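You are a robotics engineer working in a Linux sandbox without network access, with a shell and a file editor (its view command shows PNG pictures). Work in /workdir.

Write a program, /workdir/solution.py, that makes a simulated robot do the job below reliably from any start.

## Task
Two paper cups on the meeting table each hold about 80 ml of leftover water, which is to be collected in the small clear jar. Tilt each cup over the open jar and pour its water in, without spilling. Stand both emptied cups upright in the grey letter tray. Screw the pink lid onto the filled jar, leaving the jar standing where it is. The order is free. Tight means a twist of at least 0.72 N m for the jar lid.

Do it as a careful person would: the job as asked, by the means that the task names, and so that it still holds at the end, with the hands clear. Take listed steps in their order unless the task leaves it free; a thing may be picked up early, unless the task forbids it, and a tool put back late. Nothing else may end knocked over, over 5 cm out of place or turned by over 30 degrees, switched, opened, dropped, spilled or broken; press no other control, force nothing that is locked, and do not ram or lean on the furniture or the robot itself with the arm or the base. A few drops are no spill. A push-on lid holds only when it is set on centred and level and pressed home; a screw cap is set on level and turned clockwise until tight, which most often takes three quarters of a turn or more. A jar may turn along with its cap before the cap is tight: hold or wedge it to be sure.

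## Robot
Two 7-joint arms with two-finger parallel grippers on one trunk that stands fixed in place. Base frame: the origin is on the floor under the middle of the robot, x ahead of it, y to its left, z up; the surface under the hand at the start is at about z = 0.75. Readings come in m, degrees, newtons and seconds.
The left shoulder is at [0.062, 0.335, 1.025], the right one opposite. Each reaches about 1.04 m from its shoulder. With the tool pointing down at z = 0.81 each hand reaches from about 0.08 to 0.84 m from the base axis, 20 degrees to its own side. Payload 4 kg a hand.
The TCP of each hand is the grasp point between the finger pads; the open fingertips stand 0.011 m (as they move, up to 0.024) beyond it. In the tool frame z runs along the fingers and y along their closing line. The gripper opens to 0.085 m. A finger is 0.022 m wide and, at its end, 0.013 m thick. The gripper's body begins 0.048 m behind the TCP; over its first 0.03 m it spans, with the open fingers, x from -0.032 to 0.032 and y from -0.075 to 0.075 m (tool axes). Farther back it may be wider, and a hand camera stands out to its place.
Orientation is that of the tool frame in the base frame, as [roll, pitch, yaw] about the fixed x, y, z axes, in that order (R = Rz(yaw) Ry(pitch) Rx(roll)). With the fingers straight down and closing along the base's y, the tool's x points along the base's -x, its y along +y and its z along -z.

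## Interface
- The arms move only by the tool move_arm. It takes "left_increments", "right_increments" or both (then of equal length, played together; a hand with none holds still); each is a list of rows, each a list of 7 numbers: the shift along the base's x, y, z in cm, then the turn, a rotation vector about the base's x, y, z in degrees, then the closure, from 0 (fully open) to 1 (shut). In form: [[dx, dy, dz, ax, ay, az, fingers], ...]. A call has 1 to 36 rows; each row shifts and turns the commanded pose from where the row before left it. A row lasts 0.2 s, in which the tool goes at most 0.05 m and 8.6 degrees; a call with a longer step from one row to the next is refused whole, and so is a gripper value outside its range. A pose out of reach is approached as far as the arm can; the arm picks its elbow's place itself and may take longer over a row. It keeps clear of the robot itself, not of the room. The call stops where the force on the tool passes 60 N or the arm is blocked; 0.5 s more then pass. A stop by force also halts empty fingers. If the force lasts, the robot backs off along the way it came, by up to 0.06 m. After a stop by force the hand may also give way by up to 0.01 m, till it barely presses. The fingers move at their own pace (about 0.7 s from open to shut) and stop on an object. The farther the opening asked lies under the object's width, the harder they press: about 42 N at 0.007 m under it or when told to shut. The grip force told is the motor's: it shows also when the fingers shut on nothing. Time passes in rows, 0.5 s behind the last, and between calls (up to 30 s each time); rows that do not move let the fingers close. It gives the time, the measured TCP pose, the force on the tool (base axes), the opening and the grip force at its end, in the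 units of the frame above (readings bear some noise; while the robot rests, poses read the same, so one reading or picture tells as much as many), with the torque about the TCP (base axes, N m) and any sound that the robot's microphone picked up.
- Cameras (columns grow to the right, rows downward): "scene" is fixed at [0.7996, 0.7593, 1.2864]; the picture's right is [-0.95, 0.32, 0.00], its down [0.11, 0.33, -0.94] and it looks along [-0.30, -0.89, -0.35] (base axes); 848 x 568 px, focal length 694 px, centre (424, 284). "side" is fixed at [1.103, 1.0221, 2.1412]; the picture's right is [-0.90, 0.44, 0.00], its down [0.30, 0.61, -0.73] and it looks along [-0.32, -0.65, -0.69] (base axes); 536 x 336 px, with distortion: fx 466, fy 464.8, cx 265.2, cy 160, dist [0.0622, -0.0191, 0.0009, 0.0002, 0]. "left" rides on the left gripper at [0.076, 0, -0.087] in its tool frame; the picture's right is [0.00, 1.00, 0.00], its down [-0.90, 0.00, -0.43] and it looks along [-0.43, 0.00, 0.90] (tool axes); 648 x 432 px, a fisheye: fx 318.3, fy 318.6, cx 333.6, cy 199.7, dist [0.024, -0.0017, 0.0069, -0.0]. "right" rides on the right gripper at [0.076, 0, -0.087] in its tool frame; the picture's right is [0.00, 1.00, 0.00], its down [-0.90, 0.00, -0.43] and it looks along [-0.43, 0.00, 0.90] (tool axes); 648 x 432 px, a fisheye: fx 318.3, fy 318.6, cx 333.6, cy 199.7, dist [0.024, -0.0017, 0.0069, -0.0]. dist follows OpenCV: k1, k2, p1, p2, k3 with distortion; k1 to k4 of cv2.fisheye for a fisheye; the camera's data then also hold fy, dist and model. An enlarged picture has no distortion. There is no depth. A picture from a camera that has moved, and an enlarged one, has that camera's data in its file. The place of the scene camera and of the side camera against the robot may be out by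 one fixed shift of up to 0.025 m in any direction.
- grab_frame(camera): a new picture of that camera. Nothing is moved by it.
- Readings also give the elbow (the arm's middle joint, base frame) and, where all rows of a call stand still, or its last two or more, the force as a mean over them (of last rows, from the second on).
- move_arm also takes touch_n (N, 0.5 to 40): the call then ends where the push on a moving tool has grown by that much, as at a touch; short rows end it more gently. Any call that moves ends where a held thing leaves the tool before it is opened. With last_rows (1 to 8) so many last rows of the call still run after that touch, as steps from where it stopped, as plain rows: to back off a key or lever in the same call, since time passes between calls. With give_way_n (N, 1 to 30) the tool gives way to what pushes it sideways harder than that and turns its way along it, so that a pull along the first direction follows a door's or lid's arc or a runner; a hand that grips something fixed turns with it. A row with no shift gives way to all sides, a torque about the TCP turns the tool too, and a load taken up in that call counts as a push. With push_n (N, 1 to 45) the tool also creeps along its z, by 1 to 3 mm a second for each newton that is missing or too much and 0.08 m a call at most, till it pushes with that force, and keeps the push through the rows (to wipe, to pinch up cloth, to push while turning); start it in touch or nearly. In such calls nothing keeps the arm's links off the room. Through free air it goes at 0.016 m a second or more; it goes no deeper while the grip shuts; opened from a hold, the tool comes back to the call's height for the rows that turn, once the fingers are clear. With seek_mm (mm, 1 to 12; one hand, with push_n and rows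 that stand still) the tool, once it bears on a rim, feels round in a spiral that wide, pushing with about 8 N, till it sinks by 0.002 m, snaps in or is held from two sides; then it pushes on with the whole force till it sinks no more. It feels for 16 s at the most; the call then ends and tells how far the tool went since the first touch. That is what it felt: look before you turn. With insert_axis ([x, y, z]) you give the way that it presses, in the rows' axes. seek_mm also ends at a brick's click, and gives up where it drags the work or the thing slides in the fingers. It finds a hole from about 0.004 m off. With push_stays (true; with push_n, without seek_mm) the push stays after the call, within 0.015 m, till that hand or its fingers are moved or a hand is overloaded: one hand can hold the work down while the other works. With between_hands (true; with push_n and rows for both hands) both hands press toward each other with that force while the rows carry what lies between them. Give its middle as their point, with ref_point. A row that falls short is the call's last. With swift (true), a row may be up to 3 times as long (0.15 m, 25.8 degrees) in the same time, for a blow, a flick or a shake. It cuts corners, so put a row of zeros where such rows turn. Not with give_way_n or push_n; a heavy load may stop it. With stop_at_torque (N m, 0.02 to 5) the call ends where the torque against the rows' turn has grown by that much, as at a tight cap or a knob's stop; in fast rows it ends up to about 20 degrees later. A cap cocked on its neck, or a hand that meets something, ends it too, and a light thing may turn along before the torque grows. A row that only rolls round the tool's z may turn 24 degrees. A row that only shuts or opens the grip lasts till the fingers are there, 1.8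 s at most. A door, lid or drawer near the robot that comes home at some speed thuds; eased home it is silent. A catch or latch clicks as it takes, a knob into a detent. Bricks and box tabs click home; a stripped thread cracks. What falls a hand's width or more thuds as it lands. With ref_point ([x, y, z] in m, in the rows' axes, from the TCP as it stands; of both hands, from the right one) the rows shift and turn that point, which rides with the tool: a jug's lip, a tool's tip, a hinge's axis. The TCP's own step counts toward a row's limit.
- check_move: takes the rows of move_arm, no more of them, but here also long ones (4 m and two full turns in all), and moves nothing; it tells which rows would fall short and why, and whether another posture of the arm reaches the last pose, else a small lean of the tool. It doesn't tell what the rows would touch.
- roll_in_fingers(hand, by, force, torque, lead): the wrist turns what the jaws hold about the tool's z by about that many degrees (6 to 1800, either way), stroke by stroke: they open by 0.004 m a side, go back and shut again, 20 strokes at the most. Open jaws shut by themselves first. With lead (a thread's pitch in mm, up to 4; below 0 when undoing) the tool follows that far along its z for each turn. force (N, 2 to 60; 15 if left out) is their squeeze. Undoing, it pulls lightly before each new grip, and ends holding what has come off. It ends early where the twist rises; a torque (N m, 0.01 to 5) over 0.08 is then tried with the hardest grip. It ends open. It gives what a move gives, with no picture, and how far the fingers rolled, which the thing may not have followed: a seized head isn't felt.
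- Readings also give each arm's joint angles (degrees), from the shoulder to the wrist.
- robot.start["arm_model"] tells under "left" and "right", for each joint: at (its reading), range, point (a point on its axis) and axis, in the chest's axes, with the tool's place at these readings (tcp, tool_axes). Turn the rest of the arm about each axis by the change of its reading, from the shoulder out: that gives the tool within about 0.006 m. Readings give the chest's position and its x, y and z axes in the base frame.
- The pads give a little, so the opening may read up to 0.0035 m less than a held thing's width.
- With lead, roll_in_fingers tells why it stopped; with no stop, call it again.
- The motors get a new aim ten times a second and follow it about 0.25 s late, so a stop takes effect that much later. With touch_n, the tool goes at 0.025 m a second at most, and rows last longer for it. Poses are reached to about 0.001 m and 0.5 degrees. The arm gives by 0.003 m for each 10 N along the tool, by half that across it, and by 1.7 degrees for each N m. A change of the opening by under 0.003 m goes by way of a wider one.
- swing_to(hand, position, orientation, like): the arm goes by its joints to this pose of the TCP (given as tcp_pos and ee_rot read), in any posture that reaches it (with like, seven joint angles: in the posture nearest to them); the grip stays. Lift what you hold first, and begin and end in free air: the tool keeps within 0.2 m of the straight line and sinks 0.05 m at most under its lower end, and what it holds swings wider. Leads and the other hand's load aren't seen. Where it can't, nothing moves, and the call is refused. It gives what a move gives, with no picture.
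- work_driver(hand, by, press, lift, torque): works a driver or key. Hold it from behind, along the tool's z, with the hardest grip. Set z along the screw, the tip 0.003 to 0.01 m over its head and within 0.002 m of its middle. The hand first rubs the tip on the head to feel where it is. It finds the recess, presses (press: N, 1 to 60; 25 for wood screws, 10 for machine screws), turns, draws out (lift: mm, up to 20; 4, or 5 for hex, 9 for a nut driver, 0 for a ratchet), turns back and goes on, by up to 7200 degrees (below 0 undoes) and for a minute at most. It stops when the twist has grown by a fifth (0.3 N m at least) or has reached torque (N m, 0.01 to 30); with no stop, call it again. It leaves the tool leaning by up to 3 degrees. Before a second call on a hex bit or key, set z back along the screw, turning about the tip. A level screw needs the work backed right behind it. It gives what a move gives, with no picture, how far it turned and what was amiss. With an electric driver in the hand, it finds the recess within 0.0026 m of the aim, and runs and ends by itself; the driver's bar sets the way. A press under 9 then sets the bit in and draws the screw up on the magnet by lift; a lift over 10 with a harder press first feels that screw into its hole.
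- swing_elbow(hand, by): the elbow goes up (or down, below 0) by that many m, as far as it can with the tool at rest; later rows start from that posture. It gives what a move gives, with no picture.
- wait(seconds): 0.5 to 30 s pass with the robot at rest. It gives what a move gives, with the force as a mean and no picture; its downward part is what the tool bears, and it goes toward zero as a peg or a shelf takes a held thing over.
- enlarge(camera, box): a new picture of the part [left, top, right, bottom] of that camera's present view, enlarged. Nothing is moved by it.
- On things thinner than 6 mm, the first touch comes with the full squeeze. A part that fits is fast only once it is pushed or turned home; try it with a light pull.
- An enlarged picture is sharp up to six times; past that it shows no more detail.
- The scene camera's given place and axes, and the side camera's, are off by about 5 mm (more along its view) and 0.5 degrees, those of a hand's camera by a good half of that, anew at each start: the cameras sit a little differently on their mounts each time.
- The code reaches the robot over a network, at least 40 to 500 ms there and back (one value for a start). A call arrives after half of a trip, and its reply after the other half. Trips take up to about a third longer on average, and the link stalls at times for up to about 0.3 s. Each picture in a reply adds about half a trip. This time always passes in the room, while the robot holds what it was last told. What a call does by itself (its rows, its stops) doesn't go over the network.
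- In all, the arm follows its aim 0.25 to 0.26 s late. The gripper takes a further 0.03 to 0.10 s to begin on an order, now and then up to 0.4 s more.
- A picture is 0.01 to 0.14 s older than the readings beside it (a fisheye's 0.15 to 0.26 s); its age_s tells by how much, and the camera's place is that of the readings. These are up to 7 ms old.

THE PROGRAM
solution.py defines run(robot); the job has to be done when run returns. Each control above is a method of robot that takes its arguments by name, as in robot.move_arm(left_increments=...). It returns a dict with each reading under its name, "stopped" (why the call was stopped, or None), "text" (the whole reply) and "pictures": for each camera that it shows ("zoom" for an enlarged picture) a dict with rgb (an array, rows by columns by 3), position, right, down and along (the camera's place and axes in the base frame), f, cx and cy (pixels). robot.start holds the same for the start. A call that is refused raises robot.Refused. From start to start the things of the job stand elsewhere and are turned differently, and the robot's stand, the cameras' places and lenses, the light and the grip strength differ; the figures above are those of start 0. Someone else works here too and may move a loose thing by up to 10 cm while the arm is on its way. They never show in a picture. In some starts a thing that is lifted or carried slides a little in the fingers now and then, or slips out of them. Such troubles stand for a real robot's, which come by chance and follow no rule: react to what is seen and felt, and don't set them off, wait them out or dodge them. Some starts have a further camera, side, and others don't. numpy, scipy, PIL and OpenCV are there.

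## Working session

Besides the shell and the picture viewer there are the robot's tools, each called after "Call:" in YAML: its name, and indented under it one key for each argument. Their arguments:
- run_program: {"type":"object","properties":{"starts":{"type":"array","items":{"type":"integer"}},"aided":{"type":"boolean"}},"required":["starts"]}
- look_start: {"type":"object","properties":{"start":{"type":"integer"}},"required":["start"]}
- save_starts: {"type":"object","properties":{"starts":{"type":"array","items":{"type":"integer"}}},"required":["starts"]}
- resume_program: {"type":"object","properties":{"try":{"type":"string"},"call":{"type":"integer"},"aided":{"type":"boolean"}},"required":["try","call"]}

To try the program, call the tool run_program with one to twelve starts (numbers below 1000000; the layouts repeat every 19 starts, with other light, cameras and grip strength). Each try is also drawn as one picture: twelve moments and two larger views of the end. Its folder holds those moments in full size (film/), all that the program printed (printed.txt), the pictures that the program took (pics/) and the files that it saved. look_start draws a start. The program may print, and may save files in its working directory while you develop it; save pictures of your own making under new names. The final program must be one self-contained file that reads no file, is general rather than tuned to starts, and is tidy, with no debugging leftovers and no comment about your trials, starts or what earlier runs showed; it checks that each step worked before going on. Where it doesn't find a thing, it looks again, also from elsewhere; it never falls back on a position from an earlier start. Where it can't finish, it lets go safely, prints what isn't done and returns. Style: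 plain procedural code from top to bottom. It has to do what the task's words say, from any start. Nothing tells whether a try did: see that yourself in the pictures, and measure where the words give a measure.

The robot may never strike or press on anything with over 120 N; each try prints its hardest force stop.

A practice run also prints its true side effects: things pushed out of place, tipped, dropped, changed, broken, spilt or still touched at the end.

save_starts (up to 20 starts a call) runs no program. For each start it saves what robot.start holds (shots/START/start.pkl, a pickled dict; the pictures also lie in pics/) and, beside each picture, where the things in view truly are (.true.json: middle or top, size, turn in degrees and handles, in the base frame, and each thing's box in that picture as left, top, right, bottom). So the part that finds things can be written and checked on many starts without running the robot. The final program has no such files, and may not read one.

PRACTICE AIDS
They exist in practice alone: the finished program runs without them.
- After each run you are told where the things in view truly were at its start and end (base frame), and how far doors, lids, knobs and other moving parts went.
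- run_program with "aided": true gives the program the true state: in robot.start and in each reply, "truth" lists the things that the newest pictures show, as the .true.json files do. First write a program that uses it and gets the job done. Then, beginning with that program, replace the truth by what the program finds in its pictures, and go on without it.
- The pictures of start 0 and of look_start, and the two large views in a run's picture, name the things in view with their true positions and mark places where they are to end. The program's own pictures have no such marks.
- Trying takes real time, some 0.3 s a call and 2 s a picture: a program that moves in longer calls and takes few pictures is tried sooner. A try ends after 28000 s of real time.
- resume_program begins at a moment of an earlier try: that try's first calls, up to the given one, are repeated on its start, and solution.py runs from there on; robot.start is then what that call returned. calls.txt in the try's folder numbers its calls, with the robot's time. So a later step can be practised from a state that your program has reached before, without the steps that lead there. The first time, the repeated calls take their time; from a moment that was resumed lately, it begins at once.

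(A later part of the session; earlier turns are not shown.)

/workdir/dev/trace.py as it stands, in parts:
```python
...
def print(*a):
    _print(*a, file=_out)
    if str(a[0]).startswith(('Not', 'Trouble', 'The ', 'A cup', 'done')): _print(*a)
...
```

```bash
cd /workdir && cat src/00_head.py src/10_geom.py src/50_plan.py
```

```text
"""Pour two paper cups into the jar, stand them in the letter tray, and screw the jar's lid on.

The hand cameras find the things. A pose is a row of x, y, z, azimuth, pitch and roll: the fingers
point along the azimuth, pitched down, and at no roll they close level, with the camera on top.
A plan is a list of poses. Each step makes many plans and takes the easiest that the arm can follow.
"""
from types import SimpleNamespace

import cv2
import numpy as np
from scipy.spatial.transform import Rotation

# The things (m). Heights count from the surface that a thing stands on.
TABLE = 0.75
CUP_HEIGHT, CUP_RIM, CUP_FOOT, CUP_TAPER = 0.112, 0.0448, 0.0295, 0.13
CUP_GIVE, CUP_SQUEEZE = 0.001, 0.006             # how far the rim yields to each N of grip, and at most
SLEEVE, BAND = (0.020, 0.0865), (0.045, 0.061)
JAR_HEIGHT, JAR_RADIUS = 0.093, 0.036
RING_HEIGHT, RING_RADIUS = 0.076, 0.029
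LID_HEIGHT, LID_RADIUS = 0.015, 0.0305
LID_SEATED, THREAD_LEAD = 0.0845, 0.004
TRAY_HALF, TRAY_INSET = np.array([0.1275, 0.1725]), 0.005
TRAY_WALL, TRAY_FLOOR, TRAY_STUB = 0.065, 0.004, 0.05

# The robot.
HANDS = ("left", "right")
SIDE = {"left": 1, "right": -1}
OTHER = {"left": "right", "right": "left"}
SHOULDER = {hand: np.array([0.062, 0.335 * SIDE[hand], 1.025]) for hand in HANDS}
UPPER_ARM, FOREARM, HAND_LENGTH = 0.4208, 0.3143, 0.3095
FULL_GAP = 0.085
CAMERA_MOUNT, CAMERA_TILT = np.array([0.076, 0.0, -0.087]), np.radians(25.5)
UP = np.array([0.0, 0.0, 1.0])

# How the things are handled.
TRAVEL = 0.22                                    # height of the TCP at which a held cup clears everything
CUP_PITCH, CUP_GRIP, CUP_AHEAD, CUP_GAP = 14, 0.064, 0.002, 0.0685
CUP_SLACK, CUP_FIRM = 2.3, 3.3                   # N of grip; a much harder one creases the paper
CUP_FREE = 0.068                                 # height of the TCP up to which the open fingers are free of a cup
CUP_LEANS = (0, 8, 15)                           # degrees by which a cup may be set down on the edge of its foot
JAR_PITCH, JAR_GRIP, JAR_AHEAD = 6, 0.052, 0.008
LID_GRIP, LID_LOOSE, LID_TRAVEL = 0.021, 0.07, 0.18
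LID_PITCHES = (90, 80, 72, 65)                   # a leaning hand reaches farther
HANDOVER = np.array([0.6, 0.0, 1.2])             # where the hands meet to turn the lid over
TIGHT, TIGHT_ENOUGH = 1.05, 0.8                  # N m
POUR = np.array([                                # tilt; the lip's distance short of the jar's axis, and over its mouth
    [40, 0.012, 0.125], [40, 0.012, 0.05], [54, 0.008, 0.028], [64, 0.006, 0.017],
    [73, 0.005, 0.013], [90, 0.004, 0.012], [108, 0.002, 0.012]])
GLANCES = ((30, 30), (30, 55), (0, 30), (0, 60), (-35, 35), (45, 20), (-35, 60))    # inward azimuth, pitch


# ---------------------------------------------------------------- geometry

def length(v):
    return np.linalg.norm(v, axis=-1)


def unit(v):
    return v / np.maximum(length(v), 1e-12)[..., None]


def heading(degrees):
    """Level unit vectors that point this many degrees left of the base's x."""
    a = np.radians(degrees)
    return np.stack([np.cos(a), np.sin(a), np.zeros_like(a)], -1)


def bearing(v):
    return np.degrees(np.arctan2(v[..., 1], v[..., 0]))


def at(xy, height):
    """Points at a height over the table."""
    xy = np.asarray(xy, float)[..., :2]
    return np.concatenate([xy, np.full(xy.shape[:-1] + (1,), TABLE + height)], -1)


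def grid(*axes):
    return np.stack(np.meshgrid(*axes, indexing="ij"), -1).reshape(-1, len(axes))


def square(half, step):
    return grid(*[np.arange(-half, half + step / 2, step)] * 2)


def line(a, b, count):
    return a[..., None, :] + np.linspace(0, 1, count)[:, None] * (b - a)[..., None, :]


def arc(centre, radius, azimuth, start, stop, count):
    """Level arcs, with their ends given in degrees from an azimuth."""
    return centre[..., None, :] + radius * heading(np.asarray(azimuth)[..., None] + np.linspace(start, stop, count))


def on_tray(tray, points):
    """Points given along the tray's own x and y, on the table, for rows of x, y, yaw."""
    yaw = tray[..., 2:]
    return at(tray, 0)[..., None, :] + points[:, :1] * heading(yaw) + points[:, 1:] * heading(yaw + 90)


def tray_outline(tray, inset=0.0):
    """The tray's wall on the table, anticlockwise from one end of the gap in its front to the other."""
    x, y = TRAY_HALF - inset
    return on_tray(tray, np.array([[x - TRAY_STUB, -y], [x, -y], [x, y], [-x, y], [-x, -y], [TRAY_STUB - x, -y]]))


def poses(points, azimuth, pitch, roll=0.0):
    return np.stack(np.broadcast_arrays(*np.moveaxis(points, -1, 0), azimuth, pitch, roll), -1).astype(float)


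def frames(pose):
    """The tool's axes at poses, as the columns of matrices."""
    turns = Rotation.from_euler("ZYZ", pose.reshape(-1, 6)[:, 3:] + [0, 90, 180], degrees=True)
    return turns.as_matrix().reshape(pose.shape[:-1] + (3, 3))


def shifted(pose, back=0.0, up=0.0):
    """Poses drawn back against their azimuth and raised."""
    return np.concatenate([pose[..., :3] - back * heading(pose[..., 3]) + up * UP, pose[..., 3:]], -1)


def raised(pose, height=TRAVEL):
    return shifted(pose, up=np.maximum(TABLE + height - pose[..., 2:3], 0))


def at_height(pose, height):
    return shifted(pose, up=TABLE + height - pose[..., 2:3])


def unrolled(pose):
    return pose * [1, 1, 1, 1, 1, 0]


# ---------------------------------------------------------------- planning

def arm_links(hand, pose):
    """The wrist from the shoulder, and the directions of the upper arm and the forearm with the elbow up."""
    wrist = pose[..., :3] - HAND_LENGTH * frames(pose)[..., 2] - SHOULDER[hand]
    out, span = unit(wrist), length(wrist)[..., None]
    along = (UPPER_ARM ** 2 - FOREARM ** 2 + span ** 2) / (2 * span)
    elbow = along * out + np.sqrt((UPPER_ARM ** 2 - along ** 2).clip(1e-6)) * unit(UP - out * out[..., 2:])
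    return wrist, unit(elbow), unit(wrist - elbow)


def wrist_angles(pose, upper, fore):
    """The wrist's joint angles. It is bent down for steep poses and up for flat ones, which keeps it off its limits."""
    hinge = unit(np.cross(upper, fore))
    m = np.stack([np.cross(hinge, fore), hinge, fore], -2) @ frames(pose) * [-1, -1, 1]
    side = np.where(pose[..., 4] > 60, 1, -1)
    return np.degrees([np.arctan2(side * m[..., 1, 2], side * m[..., 0, 2]), side * np.arccos(m[..., 2, 2].clip(-1, 1)),
                       np.arctan2(side * m[..., 2, 1], -side * m[..., 2, 0])])


def joint_angles(hand, pose, present):
    """The joint angles for a pose with the elbow up. A nearly straight wrist bends the nearer way."""
    wrist, upper, fore = arm_links(hand, pose)
    angles = np.array([bearing(wrist), np.degrees(np.arctan2(upper @ heading(bearing(wrist)), upper[2])), 0,
                       np.degrees(np.arccos(upper @ fore)), *wrist_angles(pose, upper, fore)])
    angles *= [-1, 1, 1, 1, 1, 1, 1] if hand == "left" else [1, 1, -1, 1, -1, 1, -1]
    flipped = angles * [1, 1, 1, 1, 1, -1, 1] - np.sign(angles) * [0, 0, 0, 0, 180, 0, 180]
    return flipped if abs(angles[5]) < 25 and length(flipped - present) < length(angles - present) else angles


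def hand_balls(pose, gap, load=0.0):
    """Middles and radii of balls that fill the fingers, the hand with its fittings, the wrist and a load."""
    y = gap / 2
    paired = np.array([[0, y + 0.005, 0.002, 0.011], [0, y + 0.008, -0.025, 0.014], [0, y + 0.012, -0.05, 0.02],
                       [0, y + 0.012, -0.08, 0.02], [-0.05, 0.015, -0.094, 0.006], [-0.05, 0.015, -0.124, 0.006],
                       [0.058, 0.025, -0.16, 0.025]])
    single = [[0, 0, -0.078, 0.032], [0, 0, -0.12, 0.04], [0, 0, -0.18, 0.046], [0, 0, -0.245, 0.046],
              [0, 0, -0.31, 0.06], [-0.04, 0, -0.101, 0.016], [0.086, 0, -0.094, 0.02], [0, 0, 0, load]]
    balls = np.concatenate([paired, paired * [1, -1, 1, 1], single])
    return pose[..., None, :3] + balls[:, :3] @ np.swapaxes(frames(pose), -1, -2), balls[:, 3]


def clear_of(balls, start, stop, radius, height):
    """The least distance of balls from a wall along a line on the table; with no length, from a round thing."""
    middles, radii = balls
    offset, run = middles[..., :2] - start[:2], stop[:2] - start[:2]
    share = (offset @ run / (run @ run + 1e-12)).clip(0, 1)
    beside = length(offset - share[..., None] * run) - radius
    return (np.hypot(beside.clip(0), (middles[..., 2] - TABLE - height).clip(0)) - radii).min(-1)


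def among(thing, things):
    return any(thing is other for other in things)


def loose_things(job):
    """The things that are neither in a hand nor, like the lid in the end, on another one."""
    things = [job.jar, *job.cups, job.tray] + ([] if job.capped else [job.lid])
    return [thing for thing in things if not among(thing, job.held.values())]


def round_things(job, besides):
    return [thing for thing in loose_things(job) if thing.at is not None and not among(thing, (job.tray, *besides))]


def clearance(job, balls, besides):
    """The least distance of balls from the things, and from the chairs that may stand behind the table's edge."""
    behind, left = heading(job.edge[0]) * (job.edge[1] - 0.35), heading(job.edge[0] + 90)
    walls = [(behind - 2 * left, behind + 2 * left, 0.1, 0.22)]
    walls += [(thing.at, thing.at, thing.radius, thing.height) for thing in round_things(job, besides)]
    if job.tray.at is not None:
        outline = tray_outline(job.tray.at)
        walls += [(a, b, 0.002, TRAY_WALL) for a, b in zip(outline, outline[1:])]
    return np.min([clear_of(balls, *wall) for wall in walls], 0)


def crowding(room):
    return np.where(room > 0.002, 3 * np.exp(-room.clip(0) / 0.012), np.inf)


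def strain(hand, pose):
    """How near poses come to the arm's limits; infinite beyond them."""
    wrist, upper, fore = arm_links(hand, pose)
    span, (first, bend, last) = length(wrist), np.abs(wrist_angles(pose, upper, fore))
    twist = np.maximum(first, last) * np.minimum(bend / 30, 1)
    possible = (span > 0.27) & (span < 0.724) & (bend < 108) & (wrist[..., 0] > 0.08)
    return np.where(possible, ((span - 0.52) / 0.2) ** 4 + (bend / 100) ** 4 + (twist / 150) ** 8, np.inf)


def effort(job, hand, plans, gap, besides=(), load=0.0):
    """How awkward each plan is for an arm; infinite where it is out of reach or touches something."""
    room = clearance(job, hand_balls(line(plans[:, :-1], plans[:, 1:], 4), gap, load), besides).min((1, 2))
    askew = np.abs(plans[:, 0, 3] - bearing(plans[:, -1] - poses(SHOULDER[hand], 0, 0)))
    return strain(hand, plans).max(1) + crowding(room) + (askew / 90) ** 2


def azimuths(hand, spot, most):
    return bearing(at(spot, 0) - SHOULDER[hand]) + np.arange(-most, most + 1, 6.0)


def grip_poses(job, thing, azimuth, lean):
    """The poses of the fingers round a cup or the jar. A hand that leans more keeps farther back, clear of the rim."""
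    height, pitch, ahead = thing.grip
    spot = at(thing.at, height + floor_height(job, thing.at))
    return poses(spot - (ahead + 0.0007 * np.asarray(lean)[..., None]) * heading(azimuth), azimuth, pitch + lean)


def grip_plans(job, hand, thing):
    """Plans to come down behind a cup or the jar and put the open fingers round it, and their efforts."""
    turns, leans = grid(azimuths(hand, thing.at, 120), CUP_LEANS if floor_height(job, thing.at) else [0]).T
    grip = grip_poses(job, thing, turns, leans)
    before = shifted(grip, 0.08, 0.03 + 0.001 * leans[:, None])
    plans = np.stack([raised(before), before, grip], 1)
    besides = [thing, job.lid] if thing is job.jar else [thing]
    return plans, effort(job, hand, plans, FULL_GAP, besides) + strain(hand, raised(grip)) + 0.15 * leans


def upright_hold():
    """The middle of the rim and the axis of a cup just gripped, in the tool frame."""
    return np.array([[CUP_AHEAD, 0, CUP_HEIGHT - CUP_GRIP], UP]) @ frames(poses(np.zeros(3), 0, CUP_PITCH))


def upright_pitch(hold):
    """The hand's pitch at which a held cup is upright."""
    return np.degrees(np.arctan2(-hold[1, 2], hold[1, 0]))


def pour_poses(jar, azimuth, side, hold):
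    """The poses that roll a held cup to one side with its lip over the jar's mouth."""
    rise = hold[1, 2] ** 2
    roll = np.degrees(np.arccos(((np.cos(np.radians(POUR[:, 0])) - rise) / (1 - rise)).clip(-1, 1)))
    pose = poses(np.zeros(3), np.asarray(azimuth)[..., None], upright_pitch(hold), side * roll)
    middle, axis = frames(pose) @ hold[0], frames(pose) @ hold[1]
    lip = middle + CUP_RIM * unit(axis * axis[..., 2:] - UP)
    pose[..., :3] = at(jar, JAR_HEIGHT) - POUR[:, 1:2] * heading(bearing(axis)) + POUR[:, 2:] * UP - lip
    return pose


def pour_plans(job, hand, cup, hold):
    plans = np.concatenate([pour_poses(job.jar.at, azimuths(hand, job.jar.at, 90), side, hold) for side in (1, -1)])
    plans = np.concatenate([unrolled(raised(plans[:, :1])), plans], 1)
    return plans, effort(job, hand, plans, CUP_GAP, [cup, job.jar], load=0.06)


def stand_poses(spots, azimuth, lean, hold):
    """The poses at which a held cup, leaning away from the hand, stands on spots with the far edge of its foot."""
    pose = poses(spots + CUP_FOOT * heading(azimuth), azimuth, upright_pitch(hold) + lean)
    pose[..., :3] -= frames(pose) @ (hold[0] - CUP_HEIGHT * hold[1] + CUP_FOOT * unit(np.cross(hold[1], [0, 1, 0])))
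    return pose


def stand_plans(job, hand, cup, hold, spots):
    """Plans to stand a held cup on one of the spots and draw the hand back, their efforts and their spots."""
    number, turns, leans = grid(np.arange(len(spots)), azimuths(hand, spots.mean(0), 84)[::2], CUP_LEANS).T
    spots = spots[number.astype(int)]
    stand = stand_poses(spots, turns, leans, hold)
    free = at_height(stand, spots[:, 2:] - TABLE + CUP_FREE)
    away = shifted(free, 0.075, 0.035)
    plans = np.stack([raised(stand), stand, free, away, raised(away)], 1)
    middles, radii = hand_balls(stand, FULL_GAP)
    room = np.min([(middles[..., 2] - radii).min(1) - spots[:, 2] + 0.01,
                   *(length(spots[:, :2] - other.at) - 2 * CUP_RIM for other in round_things(job, [cup]))], 0)
    return plans, effort(job, hand, plans, FULL_GAP, [cup]) + crowding(room) + 0.04 * leans, spots


def tray_plans(job, hand, cup, hold):
    inside = grid(np.linspace(-0.07, 0.07, 8), np.linspace(-0.115, 0.115, 13))
    plans, efforts, spots = stand_plans(job, hand, cup, hold, on_tray(job.tray.at, inside) + TRAY_FLOOR * UP)
    return plans, efforts + crowding(-beside_tray(job, spots[:, :2]) - CUP_RIM), spots


def table_plans(job, hand, cup, hold, near):
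    """Plans to stand a held cup on the table beside its way to the jar, the nearer to a point the better."""
    spots = (line(cup.at, cup.at if job.jar.at is None else job.jar.at, 8)[:, None] + square(0.06, 0.06)).reshape(-1, 2)
    plans, efforts, spots = stand_plans(job, hand, cup, hold, at(spots, 0))
    room = np.minimum(spots @ heading(job.edge[0]) - job.edge[1] - 0.05, beside_tray(job, spots[:, :2]) - CUP_RIM)
    return plans, efforts + crowding(room) + length(spots[:, :2] - near) / 0.08, spots


def beside_tray(job, spots):
    """How far spots lie outside the tray's wall; below 0 inside it."""
    if job.tray.at is None:
        return np.full(spots.shape[:-1], np.inf)
    sides = heading(job.tray.at[2] + np.array([0, 90]))[:, :2]
    return (np.abs((spots - job.tray.at[:2]) @ sides.T) - TRAY_HALF).max(-1)


def floor_height(job, spot):
    return TRAY_FLOOR if beside_tray(job, spot) < 0 else 0.0


def stored(job, cup):
    """Whether a cup has been emptied and set down in the tray, and still stands there."""
    return not cup.full and cup.placed and cup.at is not None and beside_tray(job, cup.at) < 0.01 - CUP_FOOT


def room_for_next(job, cup, spots):
    """For each spot of a cup in the tray, the least effort with which the other cup can then be stood there."""
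    later = [other for other in job.cups if other is not cup and other.at is not None and not stored(job, other)]
    if not later:
        return 0.0
    first = best_hand(job, later[0])
    options = [tray_plans(job, hand, later[0], upright_hold()) for hand in (first, OTHER[first])]
    plans, efforts, places = (np.concatenate(parts) for parts in zip(*options))
    efforts[len(efforts) // 2:] += 5
    possible = np.isfinite(efforts)
    balls = hand_balls(plans[possible, 2:4], FULL_GAP)
    distinct, which = np.unique(spots, axis=0, return_inverse=True)
    rooms = [np.minimum(clear_of(balls, spot, spot, CUP_RIM, CUP_HEIGHT).min(1),
                        length(places[possible] - spot) - 2 * CUP_RIM) for spot in distinct]
    return (efforts[possible] + crowding(np.array(rooms))).min(1, initial=30)[which.ravel()]


def best_hand(job, cup):
    """The hand that can grip a cup and do most of what is left to do with it."""
    def burden(hand):
        grip = grip_plans(job, hand, cup)[1].min()
        pour = pour_plans(job, hand, cup, upright_hold())[1].min(initial=40) if cup.full else 0
        return grip + pour + tray_plans(job, hand, cup, upright_hold())[1].min(initial=20) + 3 * cup.tries[hand]

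    return min(HANDS, key=burden)


def grip_height(pitch):
    """How high the TCP is over the foot of a gripped lid; the corners of leaning fingers hang lower."""
    return LID_GRIP + 0.008 * np.cos(np.radians(pitch))


def lid_plans(job, hand, pitch):
    """Plans to come down on the lid, and their efforts."""
    spot = at(job.lid.at, grip_height(pitch) + floor_height(job, job.lid.at))
    grip = poses(spot, azimuths(hand, job.lid.at, 120), pitch)
    plans = np.stack([raised(grip, LID_TRAVEL), grip], 1)
    return plans, effort(job, hand, plans, FULL_GAP, [job.lid])


def turn_poses(spot, height, turns, pitch, offset):
    """Poses at these azimuths that keep a point of the tool frame over a spot, at a height."""
    pose = poses(at(spot, height), turns, pitch)
    pose[..., :3] -= frames(pose) @ offset
    return pose


def stroke(job, hand, pitch, holder_pose):
    """The azimuths, in clockwise order, of the longest turn that a hand can make on the jar's lid."""
    turns = azimuths(hand, job.jar.at, 150)[::-1]
    pose = turn_poses(job.jar.at, LID_SEATED + LID_GRIP, turns, pitch, np.zeros(3))
    (ours, our_radii), (theirs, their_radii) = hand_balls(pose, LID_LOOSE), hand_balls(holder_pose, 2 * JAR_RADIUS)
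    room = (length(ours[:, :, None] - theirs) - our_radii[:, None] - their_radii).min((1, 2))
    free = np.isfinite(strain(hand, pose) + strain(hand, shifted(pose, up=0.05))) & (room > 0)
    runs = np.split(turns, np.flatnonzero(~free))
    return max((run[np.isin(run, turns[free])] for run in runs), key=len)


def best_for_lid(job):
    """The hand, and its pitch, that can pick the lid up and make long strokes while the other one holds the jar."""
    def burden(option):
        hand, pitch = option
        plans, efforts = grip_plans(job, OTHER[hand], job.jar)
        steps = min(len(stroke(job, hand, pitch, plans[efforts.argmin(), -1])), 25) - 4
        pick = 0 if job.capped else lid_plans(job, hand, pitch)[1].min()
        return efforts.min() + pick + 40 / max(steps, 0.1) + 0.04 * (90 - pitch) + job.lid.tries.count(option)

    return min(((hand, pitch) for hand in HANDS for pitch in LID_PITCHES), key=burden)
```

```bash
cd /workdir && cat src/60_move.py src/70_look.py src/90_run.py
```

```text
# ---------------------------------------------------------------- moving

def need(condition, trouble):
    if not condition:
        raise RuntimeError(trouble)


def attempt(job, step, *arguments):
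    """Do a step. Gives whether it worked, and says so if it didn't."""
    try:
        step(job, *arguments)
    except Exception as trouble:
        print("Trouble:", trouble)
        return False
    return True


def measured(job, hand):
    """The TCP and the tool's axes, as last read."""
    turn = Rotation.from_euler("xyz", job.now[hand + "_ee_rot"], degrees=True)
    return np.array(job.now[hand + "_tcp_pos"]), turn.as_matrix()


def gripping(job, hand):
    return job.now[hand + "_gripper_force"] > 1.0 and job.now[hand + "_finger_gap"] > 0.05


def rows_for(job, hand, path):
    """The increments that lead from what a hand was last told through a path of poses."""
    points, axes = np.vstack([job.aim[hand][0], path[:, :3]]), np.concatenate([[job.aim[hand][1]], frames(path)])
    turns = Rotation.from_matrix(axes[1:] @ np.swapaxes(axes[:-1], 1, 2)).as_rotvec(degrees=True)
    rows = np.c_[100 * np.diff(points, axis=0), turns, np.full(len(path), 1 - job.gap[hand] / FULL_GAP)]
    return {hand + "_increments": rows.tolist()}


def divided(start, plan, speed, spin):
    """A plan cut into steps of at most this many metres and degrees."""
    path = [start]
    for goal in np.reshape(plan, (-1, 6)):
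        change = goal - path[-1]
        count = int(np.ceil(max(length(change[:3]) / speed, np.abs(change[3:]).sum() / spin, 1e-3)))
        path.extend(line(path[-1], goal, count + 1)[1:])


def note_arrival(job, hand, path):
    """Keep track of where a hand is after a path. Gives why it stopped short, or None, and the pose's number."""
    tcp, axes = measured(job, hand)
    turns = Rotation.from_matrix(axes @ np.swapaxes(frames(path), 1, 2)).as_rotvec(degrees=True)
    miss = length(path[:, :3] - tcp) + 0.002 * length(turns)
    trouble = job.now["stopped"] or ("out of reach" if miss[-1] > 0.02 else None)
    if trouble or "out of reach" in job.now["text"]:
        nearest = miss.argmin()
        job.pose[hand], job.aim[hand] = np.r_[tcp, path[nearest, 3:] + [turns[nearest, 2], 0, 0]], (tcp, axes)
    else:
        job.pose[hand], job.aim[hand] = path[-1], (path[-1, :3], frames(path[-1]))
    return trouble, miss.argmin() if trouble else len(path) - 1


def try_move(job, hand, plan, speed=0.035, spin=7.0, **options):
    """Follow a plan and come to rest. Gives why the arm stopped short, or None."""
    path = divided(job.pose[hand], plan, speed, spin)
    path = np.vstack([path, path[-1]])
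    while len(path):
        part = np.array_split(path, (len(path) + 35) // 36)[0]
        job.now = job.robot.move_arm(**rows_for(job, hand, part), **options)
        trouble, reached = note_arrival(job, hand, part)
        if trouble and not ("left the tool" in trouble and gripping(job, hand)):
            return trouble
        path = path[reached + 1:]
    return None


def move(job, hand, plan, **pace):
    trouble = try_move(job, hand, plan, **pace)
    need(not trouble, f"the {hand} arm stopped: {trouble}")


def set_gap(job, hand, gap):
    job.gap[hand] = gap
    job.now = job.robot.move_arm(**{hand + "_increments": [[0.0] * 6 + [1 - gap / FULL_GAP]] * 3})


def swing(job, hand, pose):
    """Go to a pose by the joints, into the posture with the elbow up. Gives whether it could be done."""
    like = joint_angles(hand, pose, job.now[hand + "_joint angles"])
    turn = Rotation.from_matrix(frames(pose)).as_euler("xyz", degrees=True)
    try:
        job.now = job.robot.swing_to(hand=hand, position=pose[:3].tolist(), orientation=turn.tolist(),
                                     like=like.tolist())
    except job.robot.Refused:
        return False
    return not note_arrival(job, hand, pose[None])[0]


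def wrist_pose(hand, wrist, inward, pitch):
    """The pose with the wrist so far ahead of, outside and above the shoulder, and the fingers turned inward."""
    pose = poses(SHOULDER[hand] + np.multiply(wrist, [1, SIDE[hand], 1]), -inward * SIDE[hand], pitch)
    pose[:3] += HAND_LENGTH * frames(pose)[:, 2]
    return pose


def route(hand, start, goal, stage):
    """Poses round the shoulder, so many degrees apart. From flat to steep the wrist straightens high in front."""
    if (start[4] > 60) != (goal[4] > 60):
        first, last = (wrist_pose(hand, [0.4, 0.05, 0.25], 0, 70 if pose[4] > 60 else 5) for pose in (start, goal))
        return [*route(hand, start, first, stage), last, *route(hand, last, goal, stage)]
    ends = np.array([start, goal])
    count = int(np.ceil(np.abs((goal - start) * [140, 140, 140, 1, 1, 1]).max() / stage - 0.01)) + 1
    wrists = (ends[:, :3] - HAND_LENGTH * frames(ends)[..., 2] - SHOULDER[hand])[:, :2]
    way = line(start, goal, count)
    wrist = np.linspace(*length(wrists), count)[:, None] * heading(np.linspace(*bearing(wrists), count))
    way[:, :2] = (SHOULDER[hand] + wrist + HAND_LENGTH * frames(way)[..., 2])[:, :2]
    return way[1:]


def travel(job, hand, goal, height=TRAVEL):
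    """Go up, over all things and down to a pose. The way over goes by the joints, which keeps the elbow up."""
    if job.pose[hand][2] < TABLE + height - 0.002:
        top = raised(job.pose[hand], height)
        move(job, hand, [top, unrolled(top)], speed=0.025)
    for pose in route(hand, job.pose[hand], raised(goal, height), 22 if hand in job.held else 50):
        if not swing(job, hand, pose):
            move(job, hand, pose)
    if goal[2] < TABLE + height - 0.002:
        move(job, hand, goal, speed=0.025)


def park(job, hand, glance=GLANCES[0]):
    """Bring a hand high up at its own side, from where its camera overlooks the table."""
    travel(job, hand, wrist_pose(hand, [0.15, 0.26, 0.36], *glance))


def in_reach(job, hand, plan):
    path = divided(job.pose[hand], plan, 0.02, 5)
    path = path[np.linspace(0, len(path) - 1, min(len(path), 36)).round().astype(int)]
    return "fall short" not in job.robot.check_move(**rows_for(job, hand, path))["text"]


def choose(job, hand, plans, efforts, height=TRAVEL):
    """Go to the beginning of the easiest plan that the arm can follow, and give its number."""
    efforts = efforts.copy()
    for _ in range(8):
        best = efforts.argmin()
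        if not np.isfinite(efforts[best]):
            break
        travel(job, hand, plans[best, 0], height)
        if in_reach(job, hand, plans[best]):
            return best
        efforts += 3 * np.exp(-length(plans[:, -1, 3:] - plans[best, -1, 3:]) / 20)
        efforts[best] = np.inf
    raise RuntimeError(f"the {hand} arm finds no way")


# ---------------------------------------------------------------- looking

def look(job, hand):
    """A new view from a hand's camera, placed by the hand's reading and by where the view shows the pads."""
    view = with_features(job.robot.grab_frame(camera=hand)["pictures"][hand])
    if job.gap[hand] == FULL_GAP and job.mount[hand][1] < 0.55:
        job.mount[hand] = max(job.mount[hand], camera_place(view), key=lambda found: found[1])
    tcp, axes = measured(job, hand)
    view.update(tcp=tcp, axes=axes, position=tcp + axes @ job.mount[hand][0])
    if among(job.held.get(hand), job.cups):
        middle, axis = upright_hold() @ axes.T
        outline = project(view, oval(tcp + middle, axis, axes[:, 1], CUP_RIM + 0.004, 0))
        cv2.fillConvexPoly(view["grey"], cv2.convexHull(outline.astype(np.int32)), np.nan)
    return view


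def unclaimed(job, thing, spots):
    """The spots at which no other cup is known to stand."""
    for other in round_things(job, [thing, job.jar, job.lid]):
        spots = spots[length(spots - other.at) > 0.06]
    return spots


def search_table(job, thing, views):
    """Where on the whole table the views show a thing best, and the fit."""
    spots = square(1.1, 0.02 if thing is job.tray else 0.007) + [0.3, 0.1]
    spots = spots[(spots @ heading(job.edge[0])[:2] > job.edge[1]) & (length(spots) < 1.35)]
    if thing is job.tray:
        patches = at(spots[:, None] + square(0.08, 0.04), 0)
        grey = np.nan_to_num([sample(view["grey"], project(view, patches)).mean(1) for view in views]).max(0)
        return find_tray(views, spots[np.argsort(-grey)[:120]], np.arange(0, 360, 12))
    return find_round(thing.fit, views, showing(views, *thing.sign, unclaimed(job, thing, spots)), 0.007)


def survey(job, wanted, least=1):
    """Look over the table from the free hands, from ever new angles, until the wanted things are found."""
    views, free = [], [hand for hand in HANDS if hand not in job.held]
    for count, glance in enumerate(GLANCES, 1):
        for hand in free:
            park(job, hand, glance)
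            views.append(look(job, hand))
        for thing in wanted:
            if thing.at is None and count >= least:
                place, fit = search_table(job, thing, views)
                thing.at = place if fit > thing.sure else None
                if thing is job.jar and thing.at is not None and not job.edge[1]:
                    job.edge = find_table_edge(views, at(place, 0))
        if all(thing.at is not None for thing in wanted):
            break
    for hand in free:
        park(job, hand)


def locate(job, *things):
    """Search for those of the things that are missing."""
    if any(thing.at is None for thing in things):
        survey(job, things)
    for thing in things:
        need(thing.at is not None, f"the {thing.name} is nowhere to be seen")


def track(job, thing, view):
    """Look for a thing round its last place and bring that up to date. Gives whether the view shows it."""
    if thing is job.tray:
        place, fit = tray_near(view, thing.at)
    else:
        spots = unclaimed(job, thing, thing.at + square(0.12, 0.006))
        place, fit = find_round(thing.fit, [view], spots, 0.006, floor_height(job, thing.at))
    moved, near = length((place - thing.at)[:2]) > 0.025, length(at(place, 0) - view["position"]) < 0.45
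    seen = fit > thing.sure * (1 if moved else 0.55)
    if seen and (moved or near and thing is not job.tray):
        thing.at = place
        job.inspected &= thing is not job.tray
    return seen


def as_planned(job, hand, *targets):
    """Look at all things again, and search for a target that is gone. Gives whether nothing has moved."""
    things = [thing for thing in loose_things(job) if thing.at is not None]
    before = [thing.at for thing in things]
    own, other = look(job, hand), look(job, OTHER[hand])
    unseen = [thing for thing in things if not (track(job, thing, own) or track(job, thing, other))]
    gone = [thing for thing in unseen if among(thing, targets)]
    for thing in gone:
        thing.at = None
    locate(job, *gone)
    return not gone and all(length((thing.at - old)[:2]) < (0.012 if among(thing, targets) else 0.025)
                            for thing, old in zip(things, before))


def stays(job, hand, thing):
    """Look at a thing from close by. Gives whether it is still about where it was."""
    old = thing.at
    return track(job, thing, look(job, hand)) and length(thing.at - old) < 0.012


def inspect_tray(job, hand):
    """Find the tray's exact place from close by, while no held cup blocks the view."""
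    spot = at(job.tray.at, TRAVEL)
    plans = shifted(poses(spot, azimuths(hand, spot, 90), 20), 0.2)[:, None].repeat(2, 1)
    efforts = effort(job, hand, plans, FULL_GAP)
    if np.isfinite(efforts.min()):
        travel(job, hand, plans[efforts.argmin(), 0])
        place, fit = tray_near(look(job, hand), job.tray.at)
        if fit > 0.55 * job.tray.sure:
            job.tray.at, job.inspected = place, True


# ---------------------------------------------------------------- the job

def new_job(robot):
    """What is known of the robot and the things; a thing's place is None while it is missing."""
    def thing(name, fit, sign, radius, height, **more):
        return SimpleNamespace(name=name, at=None, fit=fit, sign=sign, sure=0.5, radius=radius, height=height, **more)

    pink, tan = ("pink", 0.04, 25, 0.05), ("tan", 0.05, 9, 0.08)
    return SimpleNamespace(
        robot=robot, now=robot.start, pose={}, aim={}, held={}, gap=dict.fromkeys(HANDS, FULL_GAP),
        mount=dict.fromkeys(HANDS, (CAMERA_MOUNT, 0.2)), edge=(0.0, 0.0), inspected=False, capped=False, closed=False,
        cups=[thing("cup", cup_fit, tan, CUP_RIM, CUP_HEIGHT, grip=(CUP_GRIP, CUP_PITCH, CUP_AHEAD),
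                    full=True, placed=False, tries=dict.fromkeys(HANDS, 0)) for _ in range(2)],
        jar=thing("jar", jar_fit, pink, JAR_RADIUS, JAR_HEIGHT, grip=(JAR_GRIP, JAR_PITCH, JAR_AHEAD)),
        lid=thing("lid", lid_fit, pink, LID_RADIUS, LID_HEIGHT, pitch=90, tries=[]),
        tray=SimpleNamespace(name="tray", at=None, sure=0.4))


def begin(job):
    """Bring both hands up, with the cameras on top, and find the things."""
    for hand in HANDS:
        look(job, hand)
    for hand in HANDS * 2:
        if hand not in job.pose:
            swing(job, hand, poses(np.array([0.45, 0.36 * SIDE[hand], 1.2]), 0, 90))
    need(len(job.pose) == 2, "an arm can't be brought into its posture")
    survey(job, [job.jar, job.lid, *job.cups, job.tray], least=3)


def put_away(job, hand):
    """Put down what a hand holds, or note that it is lost, and bring the hand out of the way."""
    thing = job.held.get(hand)
    if thing is None or thing is job.jar or thing is job.lid and job.capped:
        withdraw(job, hand)
    elif thing is job.lid and gripping(job, hand):
        lay_lid(job, hand)
    elif thing is not job.lid and attempt(job, cup_hold, hand):
        stand_cup(job, hand, thing, job.pose[hand][:2])
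    else:
        thing.at = job.pose[hand][:2]
        withdraw(job, hand)
        thing.at = None
    park(job, hand)


def let_go(job):
    """Empty and clear both hands; one that steadies the jar goes last. At worst a load is set down where it is."""
    for hand in sorted(job.pose, key=lambda hand: job.held.get(hand) is job.jar):
        if not any(attempt(job, put_away, hand) for _ in range(3)) and hand in job.held:
            job.held[hand].at = job.pose[hand][:2]
            attempt(job, set_down, hand, unrolled(at_height(job.pose[hand], 0.02)))


def remoteness(job, cup):
    return np.inf if cup.at is None or job.jar.at is None else length(cup.at - job.jar.at)


def run(robot):
    job = new_job(robot)
    if attempt(job, begin):
        for cup in sorted(job.cups, key=lambda cup: remoteness(job, cup)) * 2:
            for _ in range(3):
                if not stored(job, cup) and not attempt(job, clear_cup, cup):
                    let_go(job)
        for _ in range(8):
            if not job.closed and not attempt(job, close_jar):
                let_go(job)
    undone = ["a cup isn't emptied into the jar" for cup in job.cups if cup.full]
    undone += ["a cup doesn't stand in the tray" for cup in job.cups if not stored(job, cup)]
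    undone += [] if job.closed else ["the lid isn't tight on the jar"]
    print("Not done: " + "; ".join(undone) if undone else "The job is done.")
```

```bash
cd /workdir && cat src/85_lid.py; cat dev/sheet2.py; ls runs/029_start195/pics | tail -20; tail -40 runs/029_start195/calls.txt | cut -c1-220
```

```text
# ---------------------------------------------------------------- the lid

def lid_hold(job, hand, view):
    """Where the middle of the held lid's lower edge is, in the tool frame."""
    foot, fit = find_lid(view, view["tcp"] - LID_GRIP * UP)
    need(gripping(job, hand), "the lid has slipped from the fingers")
    need(fit > 0.5, "the lid sits badly in the fingers")
    return (foot - view["tcp"]) @ view["axes"]


def over_lid(job, hand):
    """Bring a hand over the lid's place. Gives the pose of the grip there."""
    plans, efforts = lid_plans(job, hand, job.lid.pitch)
    return plans[choose(job, hand, plans, efforts, LID_TRAVEL), 1]


def lay_lid(job, hand):
    """Put the held lid back where it lay."""
    grip = over_lid(job, hand)
    need(gripping(job, hand), "the lid has slipped from the fingers")
    move(job, hand, shifted(grip, up=0.03), speed=0.025)
    set_down(job, hand, shifted(grip, up=-0.003))


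def turn_lid_over(job, giver, offset):
    """Pass the held lid to the other hand, which takes it by its closed side and lays it down again."""
    taker, side = OTHER[giver], SIDE[giver]
    pitch = min(LID_PITCHES, key=lambda pitch: lid_plans(job, taker, pitch)[1].min() + 0.04 * (90 - pitch))
    need(np.isfinite(lid_plans(job, taker, pitch)[1].min()), "the lid lies upside down where only one hand reaches it")
    offer = poses(HANDOVER, -side * job.lid.pitch, 0, -side * 90)
    offer[:3] -= frames(offer) @ offset
    take = shifted(poses(HANDOVER, side * 90, pitch - 89), grip_height(pitch) - LID_HEIGHT)
    travel(job, giver, offer)
    need(gripping(job, giver), "the lid has slipped from the fingers")
    travel(job, taker, shifted(take, 0.1))
    move(job, taker, take, speed=0.008, touch_n=5)
    set_gap(job, taker, 0.0)
    need(gripping(job, taker), "the fingers shut beside the lid")
    job.held[taker], job.lid.pitch = job.held.pop(giver), pitch
    set_gap(job, giver, FULL_GAP)
    move(job, giver, shifted(offer, 0.1), speed=0.012)
    park(job, giver)
    lay_lid(job, taker)
    park(job, taker)


def pick_lid(job, hand, pitch):
    """Grip the lid from above and lift it a little. If it lay upside down, it is turned over and gripped anew."""
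    for _ in range(6):
        job.lid.pitch = pitch
        grip = over_lid(job, hand)
        if not as_planned(job, hand, job.lid):
            continue
        move(job, hand, shifted(np.r_[job.lid.at, grip[2:]], up=0.04), speed=0.025)
        if not stays(job, hand, job.lid):
            continue
        grip[:2] = job.lid.at
        move(job, hand, [shifted(grip, up=0.025), grip], speed=0.008)
        set_gap(job, hand, 0.0)
        need(gripping(job, hand), "the fingers shut beside the lid")
        job.held[hand] = job.lid
        move(job, hand, shifted(grip, up=0.03), speed=0.012)
        view = look(job, hand)
        offset = lid_hold(job, hand, view)
        if not hollow_side_up(view, view["tcp"] + view["axes"] @ offset):
            return
        turn_lid_over(job, hand, offset)
    raise RuntimeError("the lid wasn't found in one place for long enough")


def hold_jar(job, hand):
    reach_round(job, hand, job.jar)
    need(stays(job, hand, job.jar), "the jar isn't between the fingers")
    move(job, hand, grip_poses(job, job.jar, job.pose[hand][3], 0))
    set_gap(job, hand, 0.0)
    need(gripping(job, hand), "the fingers shut beside the jar")
    job.held[hand] = job.jar


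def grip_on_jar(job, hand):
    """See how the lid lies on the jar between the loose fingers, and grip it so. Gives its lower edge's middle."""
    foot, fit = find_lid(look(job, hand), at(job.jar.at, LID_SEATED))
    job.capped = fit > 0.5 and foot[2] < TABLE + LID_SEATED + 0.004
    job.jar.fit = capped_fit if job.capped else jar_fit
    job.held[hand] = job.lid
    need(fit > 0.5, "the lid has fallen off the jar")
    move(job, hand, poses(foot + grip_height(job.pose[hand][4]) * UP, *job.pose[hand][3:5]))
    set_gap(job, hand, 0.0)
    need(gripping(job, hand), "the fingers have lost the lid")
    return foot


def seat_lid(job, hand, azimuth, pitch):
    """Set the held lid over the jar's neck, down to the thread, and loosen the fingers so that it settles."""
    travel(job, hand, poses(at(job.jar.at, 0.155), azimuth, pitch), LID_TRAVEL)
    view = look(job, hand)
    offset = lid_hold(job, hand, view)
    jar, fit = find_round(jar_fit, [view], job.jar.at + square(0.015, 0.002), 0.002)
    aim = (jar if fit > 0.2 else job.jar.at) - (view["tcp"] - job.pose[hand][:3])[:2]
    move(job, hand, turn_poses(aim, JAR_HEIGHT + 0.008, azimuth, pitch, offset), speed=0.012)
    try_move(job, hand, turn_poses(aim, LID_SEATED - 0.004, azimuth, pitch, offset), speed=0.0015, touch_n=5)
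    tcp, axes = measured(job, hand)
    if (tcp + axes @ offset)[2] > TABLE + LID_SEATED + 0.002:
        still = rows_for(job, hand, job.pose[hand][None])
        job.now = job.robot.move_arm(**still, push_n=8, seek_mm=5, insert_axis=[0, 0, -1])
        job.aim[hand] = measured(job, hand)
        job.pose[hand] = np.r_[job.aim[hand][0], job.pose[hand][3:]]
    set_gap(job, hand, LID_LOOSE)
    move(job, hand, shifted(job.pose[hand], up=0.004))


def screw_lid(job, hand, foot, turns, pitch):
    """Turn the seated lid clockwise until it is tight: stroke by stroke, and in small steps once it resists."""
    turned, resisted, twist = 0.0, None, 0.0

    def on_thread(start, stop, press):
        way = np.linspace(start, stop, int(abs(stop - start) / 6) + 2)
        sunk = press + THREAD_LEAD * (turned + (start - way).clip(0)) / 360
        return poses(foot + (grip_height(pitch) - sunk[:, None]) * UP, way, pitch)

    while twist < TIGHT and turned < 1100 and (resisted is None or turned < resisted + 90):
        start = job.pose[hand][3]
        if start - turns[-1] < 5:
            set_gap(job, hand, LID_LOOSE)
            move(job, hand, on_thread(start, turns[0], 0))
            set_gap(job, hand, 0.0)
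            need(gripping(job, hand), "the fingers have lost the lid")
            continue
        if resisted is not None:
            move(job, hand, on_thread(start, start - 5, 0.001))
        elif try_move(job, hand, on_thread(start, turns[-1], 0.0015), spin=6, stop_at_torque=0.4):
            resisted = turned + start - job.pose[hand][3]
        turned += start - job.pose[hand][3]
        twist = job.now[hand + "_moment"][2]
        if resisted is None and twist > 0.4:
            resisted = turned
        elif resisted is not None and turned > resisted + 40 and twist < 0.25:
            resisted = None
    need(twist > TIGHT_ENOUGH, "the lid doesn't get tight")
    print(f"The lid is tight: it took a twist of {twist:.2f} N m after {turned:.0f} degrees.")


def close_jar(job):
    """Hold the jar with one hand and screw the lid on with the other."""
    locate(job, job.jar, *([] if job.capped else [job.lid]))
    hand, pitch = best_for_lid(job)
    holder = OTHER[hand]
    job.lid.tries.append((hand, pitch))
    if not job.capped:
        pick_lid(job, hand, pitch)
    aside = at(job.jar.at, LID_TRAVEL) + 0.22 * heading(job.edge[0] + 90 * SIDE[hand])
    travel(job, hand, poses(aside, bearing(aside - SHOULDER[hand]), pitch), LID_TRAVEL)
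    hold_jar(job, holder)

    turns = stroke(job, hand, pitch, job.pose[holder])
    while len(turns) > 4:
        plan = poses(at(job.jar.at, LID_SEATED + LID_GRIP), turns, pitch)
        if in_reach(job, hand, np.vstack([raised(plan[0], LID_TRAVEL), plan])):
            break
        turns = turns[2:-2]
    need(len(turns) > 4, "there is no room to turn the lid")
    for _ in range(4):
        if job.capped:
            spot = at(job.jar.at, LID_SEATED + grip_height(pitch) + 0.004)
            travel(job, hand, poses(spot, turns[0], pitch), LID_TRAVEL)
        else:
            seat_lid(job, hand, turns[0], pitch)
        foot = grip_on_jar(job, hand)
        if job.capped:
            break
    need(job.capped, "the lid doesn't go over the jar's neck")
    screw_lid(job, hand, foot, turns, pitch)

    withdraw(job, hand)
    job.closed = stays(job, hand, job.jar)
    park(job, hand)
    withdraw(job, holder)
    park(job, holder)
import sys,cv2,glob,json,numpy as np
d=sys.argv[1]; ims=[]
for n in sys.argv[2:]:
    f=glob.glob(f'runs/{d}/pics/{int(n):03d}_*.png')[0]; im=cv2.imread(f); J=json.load(open(f[:-4]+'.json'))
    print(n,np.round(J['position'],3),np.round(J['along'],2))
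    cv2.putText(im,f.split('/')[-1],(10,420),0,.8,(0,0,255),2); ims.append(im)
ims+=[ims[0]*0]*(-len(ims)%3)
cv2.imwrite('v/a.png',cv2.resize(np.vstack([np.hstack(ims[i:i+3]) for i in range(0,len(ims),3)]),None,fx=.7,fy=.7,interpolation=cv2.INTER_AREA))
226_left.json
226_left.png
229_right.json
229_right.png
233_right.json
233_right.png
240_left.json
240_left.png
241_right.json
241_right.png
244_left.json
244_left.png
246_left.json
246_left.png
254_right.json
254_right.png
261_right.json
261_right.png
303_right.json
303_right.png
233 494.6 s move_arm
234 499.2 s move_arm
235 501.5 s move_arm
236 506.0 s move_arm
237 507.4 s move_arm
238 512.0 s move_arm
239 514.3 s move_arm
240 518.8 s move_arm
241 520.2 s move_arm
242 524.4 s move_arm
243 525.7 s move_arm
244 527.1 s move_arm
245 529.8 s move_arm
246 534.2 s move_arm
247 535.8 s move_arm
248 537.1 s move_arm
249 538.5 s move_arm
250 539.9 s move_arm
251 541.2 s move_arm
252 542.6 s move_arm
253 544.0 s move_arm
254 545.4 s move_arm
255 547.5 s move_arm
256 548.9 s move_arm
257 550.4 s move_arm
258 551.7 s move_arm
259 553.1 s move_arm
260 555.1 s move_arm
261 556.5 s move_arm
262 556.5 s grab_frame
263 558.2 s move_arm
264 562.2 s swing_to
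265 566.3 s swing_to
266 572.1 s swing_to
267 573.5 s move_arm
268 575.4 s move_arm
269 578.6 s move_arm
270 580.8 s move_arm
271 585.0 s swing_to
272 588.3 s swing_to
```

```bash
cd /workdir && python dev/sheet2.py 029_start195 254 261 303; sed -n '195,262p' runs/029_start195/calls.txt | tr '\n' ';'
```

```text
254 [ 0.823 -0.132  1.012] [-0.06 -0.11 -0.99]
261 [ 0.825 -0.12   0.962] [-0.07 -0.11 -0.99]
303 [ 0.845 -0.182  1.036] [-0.12  0.03 -0.99]
195 409.1 s move_arm;196 410.6 s move_arm;197 410.7 s grab_frame;198 413.2 s move_arm;199 415.3 s swing_to;200 416.7 s swing_to;201 420.0 s swing_to;202 424.4 s swing_to;203 424.4 s check_move;204 424.5 s grab_frame;205 424.6 s grab_frame;206 427.3 s move_arm;207 427.4 s grab_frame;208 430.0 s move_arm;209 430.1 s grab_frame;210 431.3 s move_arm;211 432.7 s move_arm;212 432.8 s check_move;213 435.3 s swing_to;214 436.9 s swing_to;215 438.6 s swing_to;216 439.9 s move_arm;217 440.0 s grab_frame;218 441.7 s move_arm;219 444.7 s move_arm;220 462.5 s move_arm;221 464.7 s move_arm;222 465.9 s move_arm;223 465.9 s grab_frame;224 467.2 s move_arm;225 468.6 s move_arm;226 472.9 s move_arm;227 475.3 s move_arm;228 479.9 s move_arm;229 481.4 s move_arm;230 486.0 s move_arm;231 488.7 s move_arm;232 493.3 s move_arm;233 494.6 s move_arm;234 499.2 s move_arm;235 501.5 s move_arm;236 506.0 s move_arm;237 507.4 s move_arm;238 512.0 s move_arm;239 514.3 s move_arm;240 518.8 s move_arm;241 520.2 s move_arm;242 524.4 s move_arm;243 525.7 s move_arm;244 527.1 s move_arm;245 529.8 s move_arm;246 534.2 s move_arm;247 535.8 s move_arm;248 537.1 s move_arm;249 538.5 s move_arm;250 539.9 s move_arm;251 541.2 s move_arm;252 542.6 s move_arm;253 544.0 s move_arm;254 545.4 s move_arm;255 547.5 s move_arm;256 548.9 s move_arm;257 550.4 s move_arm;258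 551.7 s move_arm;259 553.1 s move_arm;260 555.1 s move_arm;261 556.5 s move_arm;262 556.5 s grab_frame;
```

View /workdir/v/a.png

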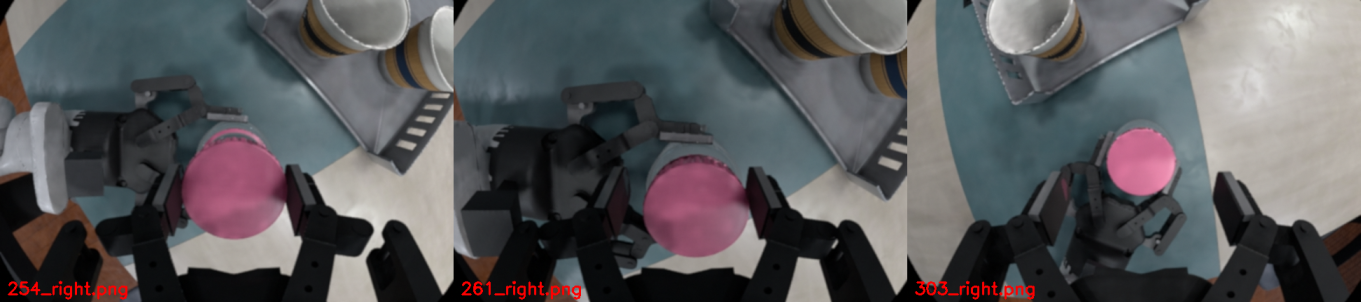

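View /workdir/runs/029_start195/film.png

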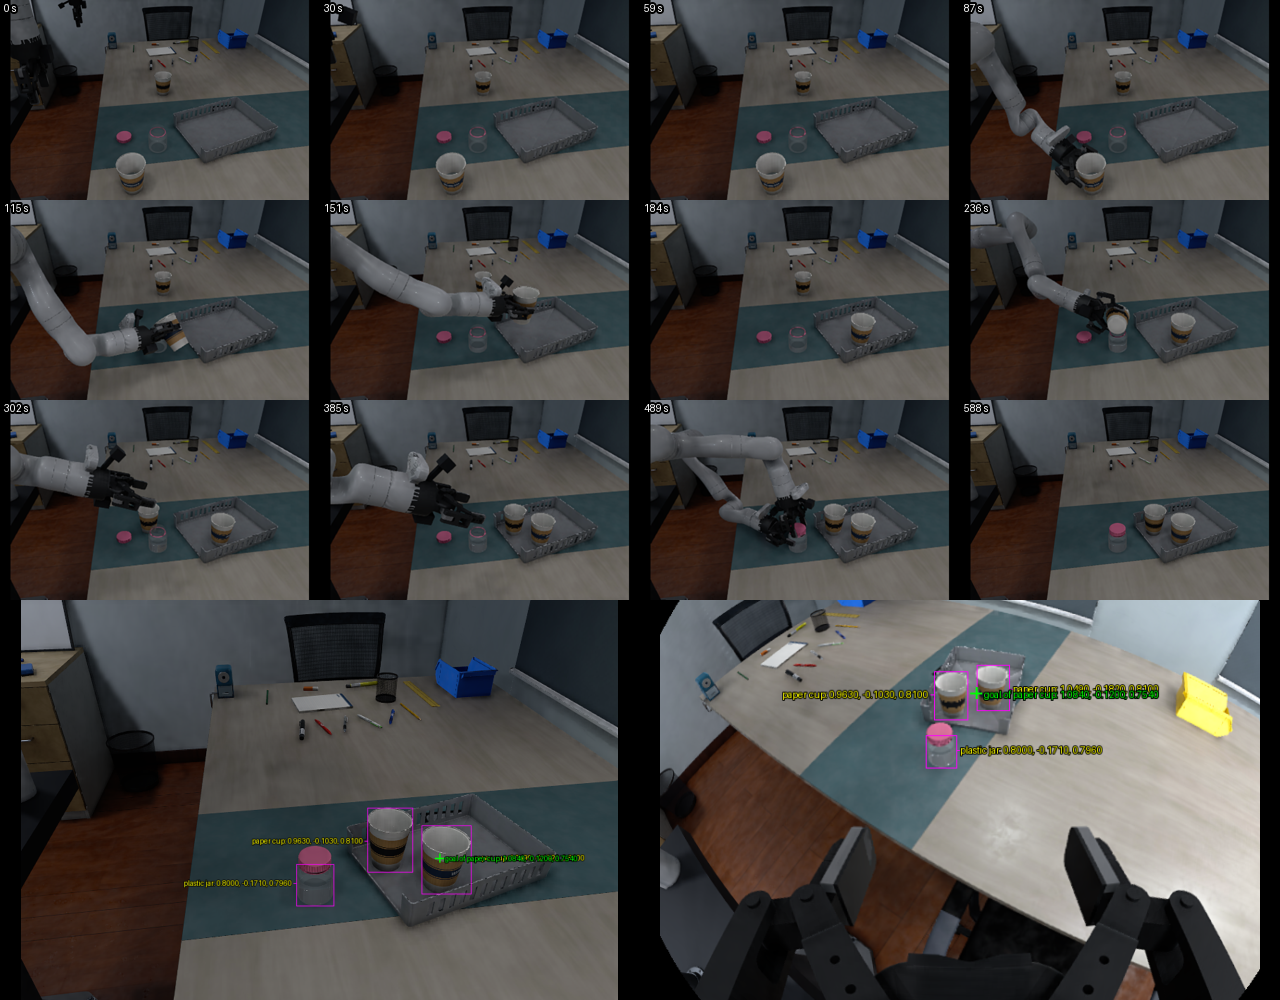

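```bash
cd /workdir && for s in 5 24 43 100 119 138 157 176 195; do for d in runs/*_start$s; do [ -d $d ] && echo $d $(grep -h "lid is tight" $d/printed.txt $d/trace.txt 2>/dev/null | tail -1); done; done; python - <<'E'
import cv2,glob
for f in sorted(glob.glob('runs/029_start195/film/*'))[-1:]:
    print(cv2.imread(f).shape)
E
```

```text
runs/022_start5
runs/009_start24
runs/012_start24
runs/013_start24
runs/014_start24
runs/016_start100
runs/018_start119
runs/021_start138
runs/024_start157 The lid is tight: it took a twist of 1.07 N m after 266 degrees.
runs/025_start176 The lid is tight: it took a twist of 1.11 N m after 383 degrees.
runs/026_start176 The lid is tight: it took a twist of 1.17 N m after 271 degrees.
runs/029_start195 The lid is tight: it took a twist of 1.10 N m after 550 degrees.
(400, 640, 3)
```

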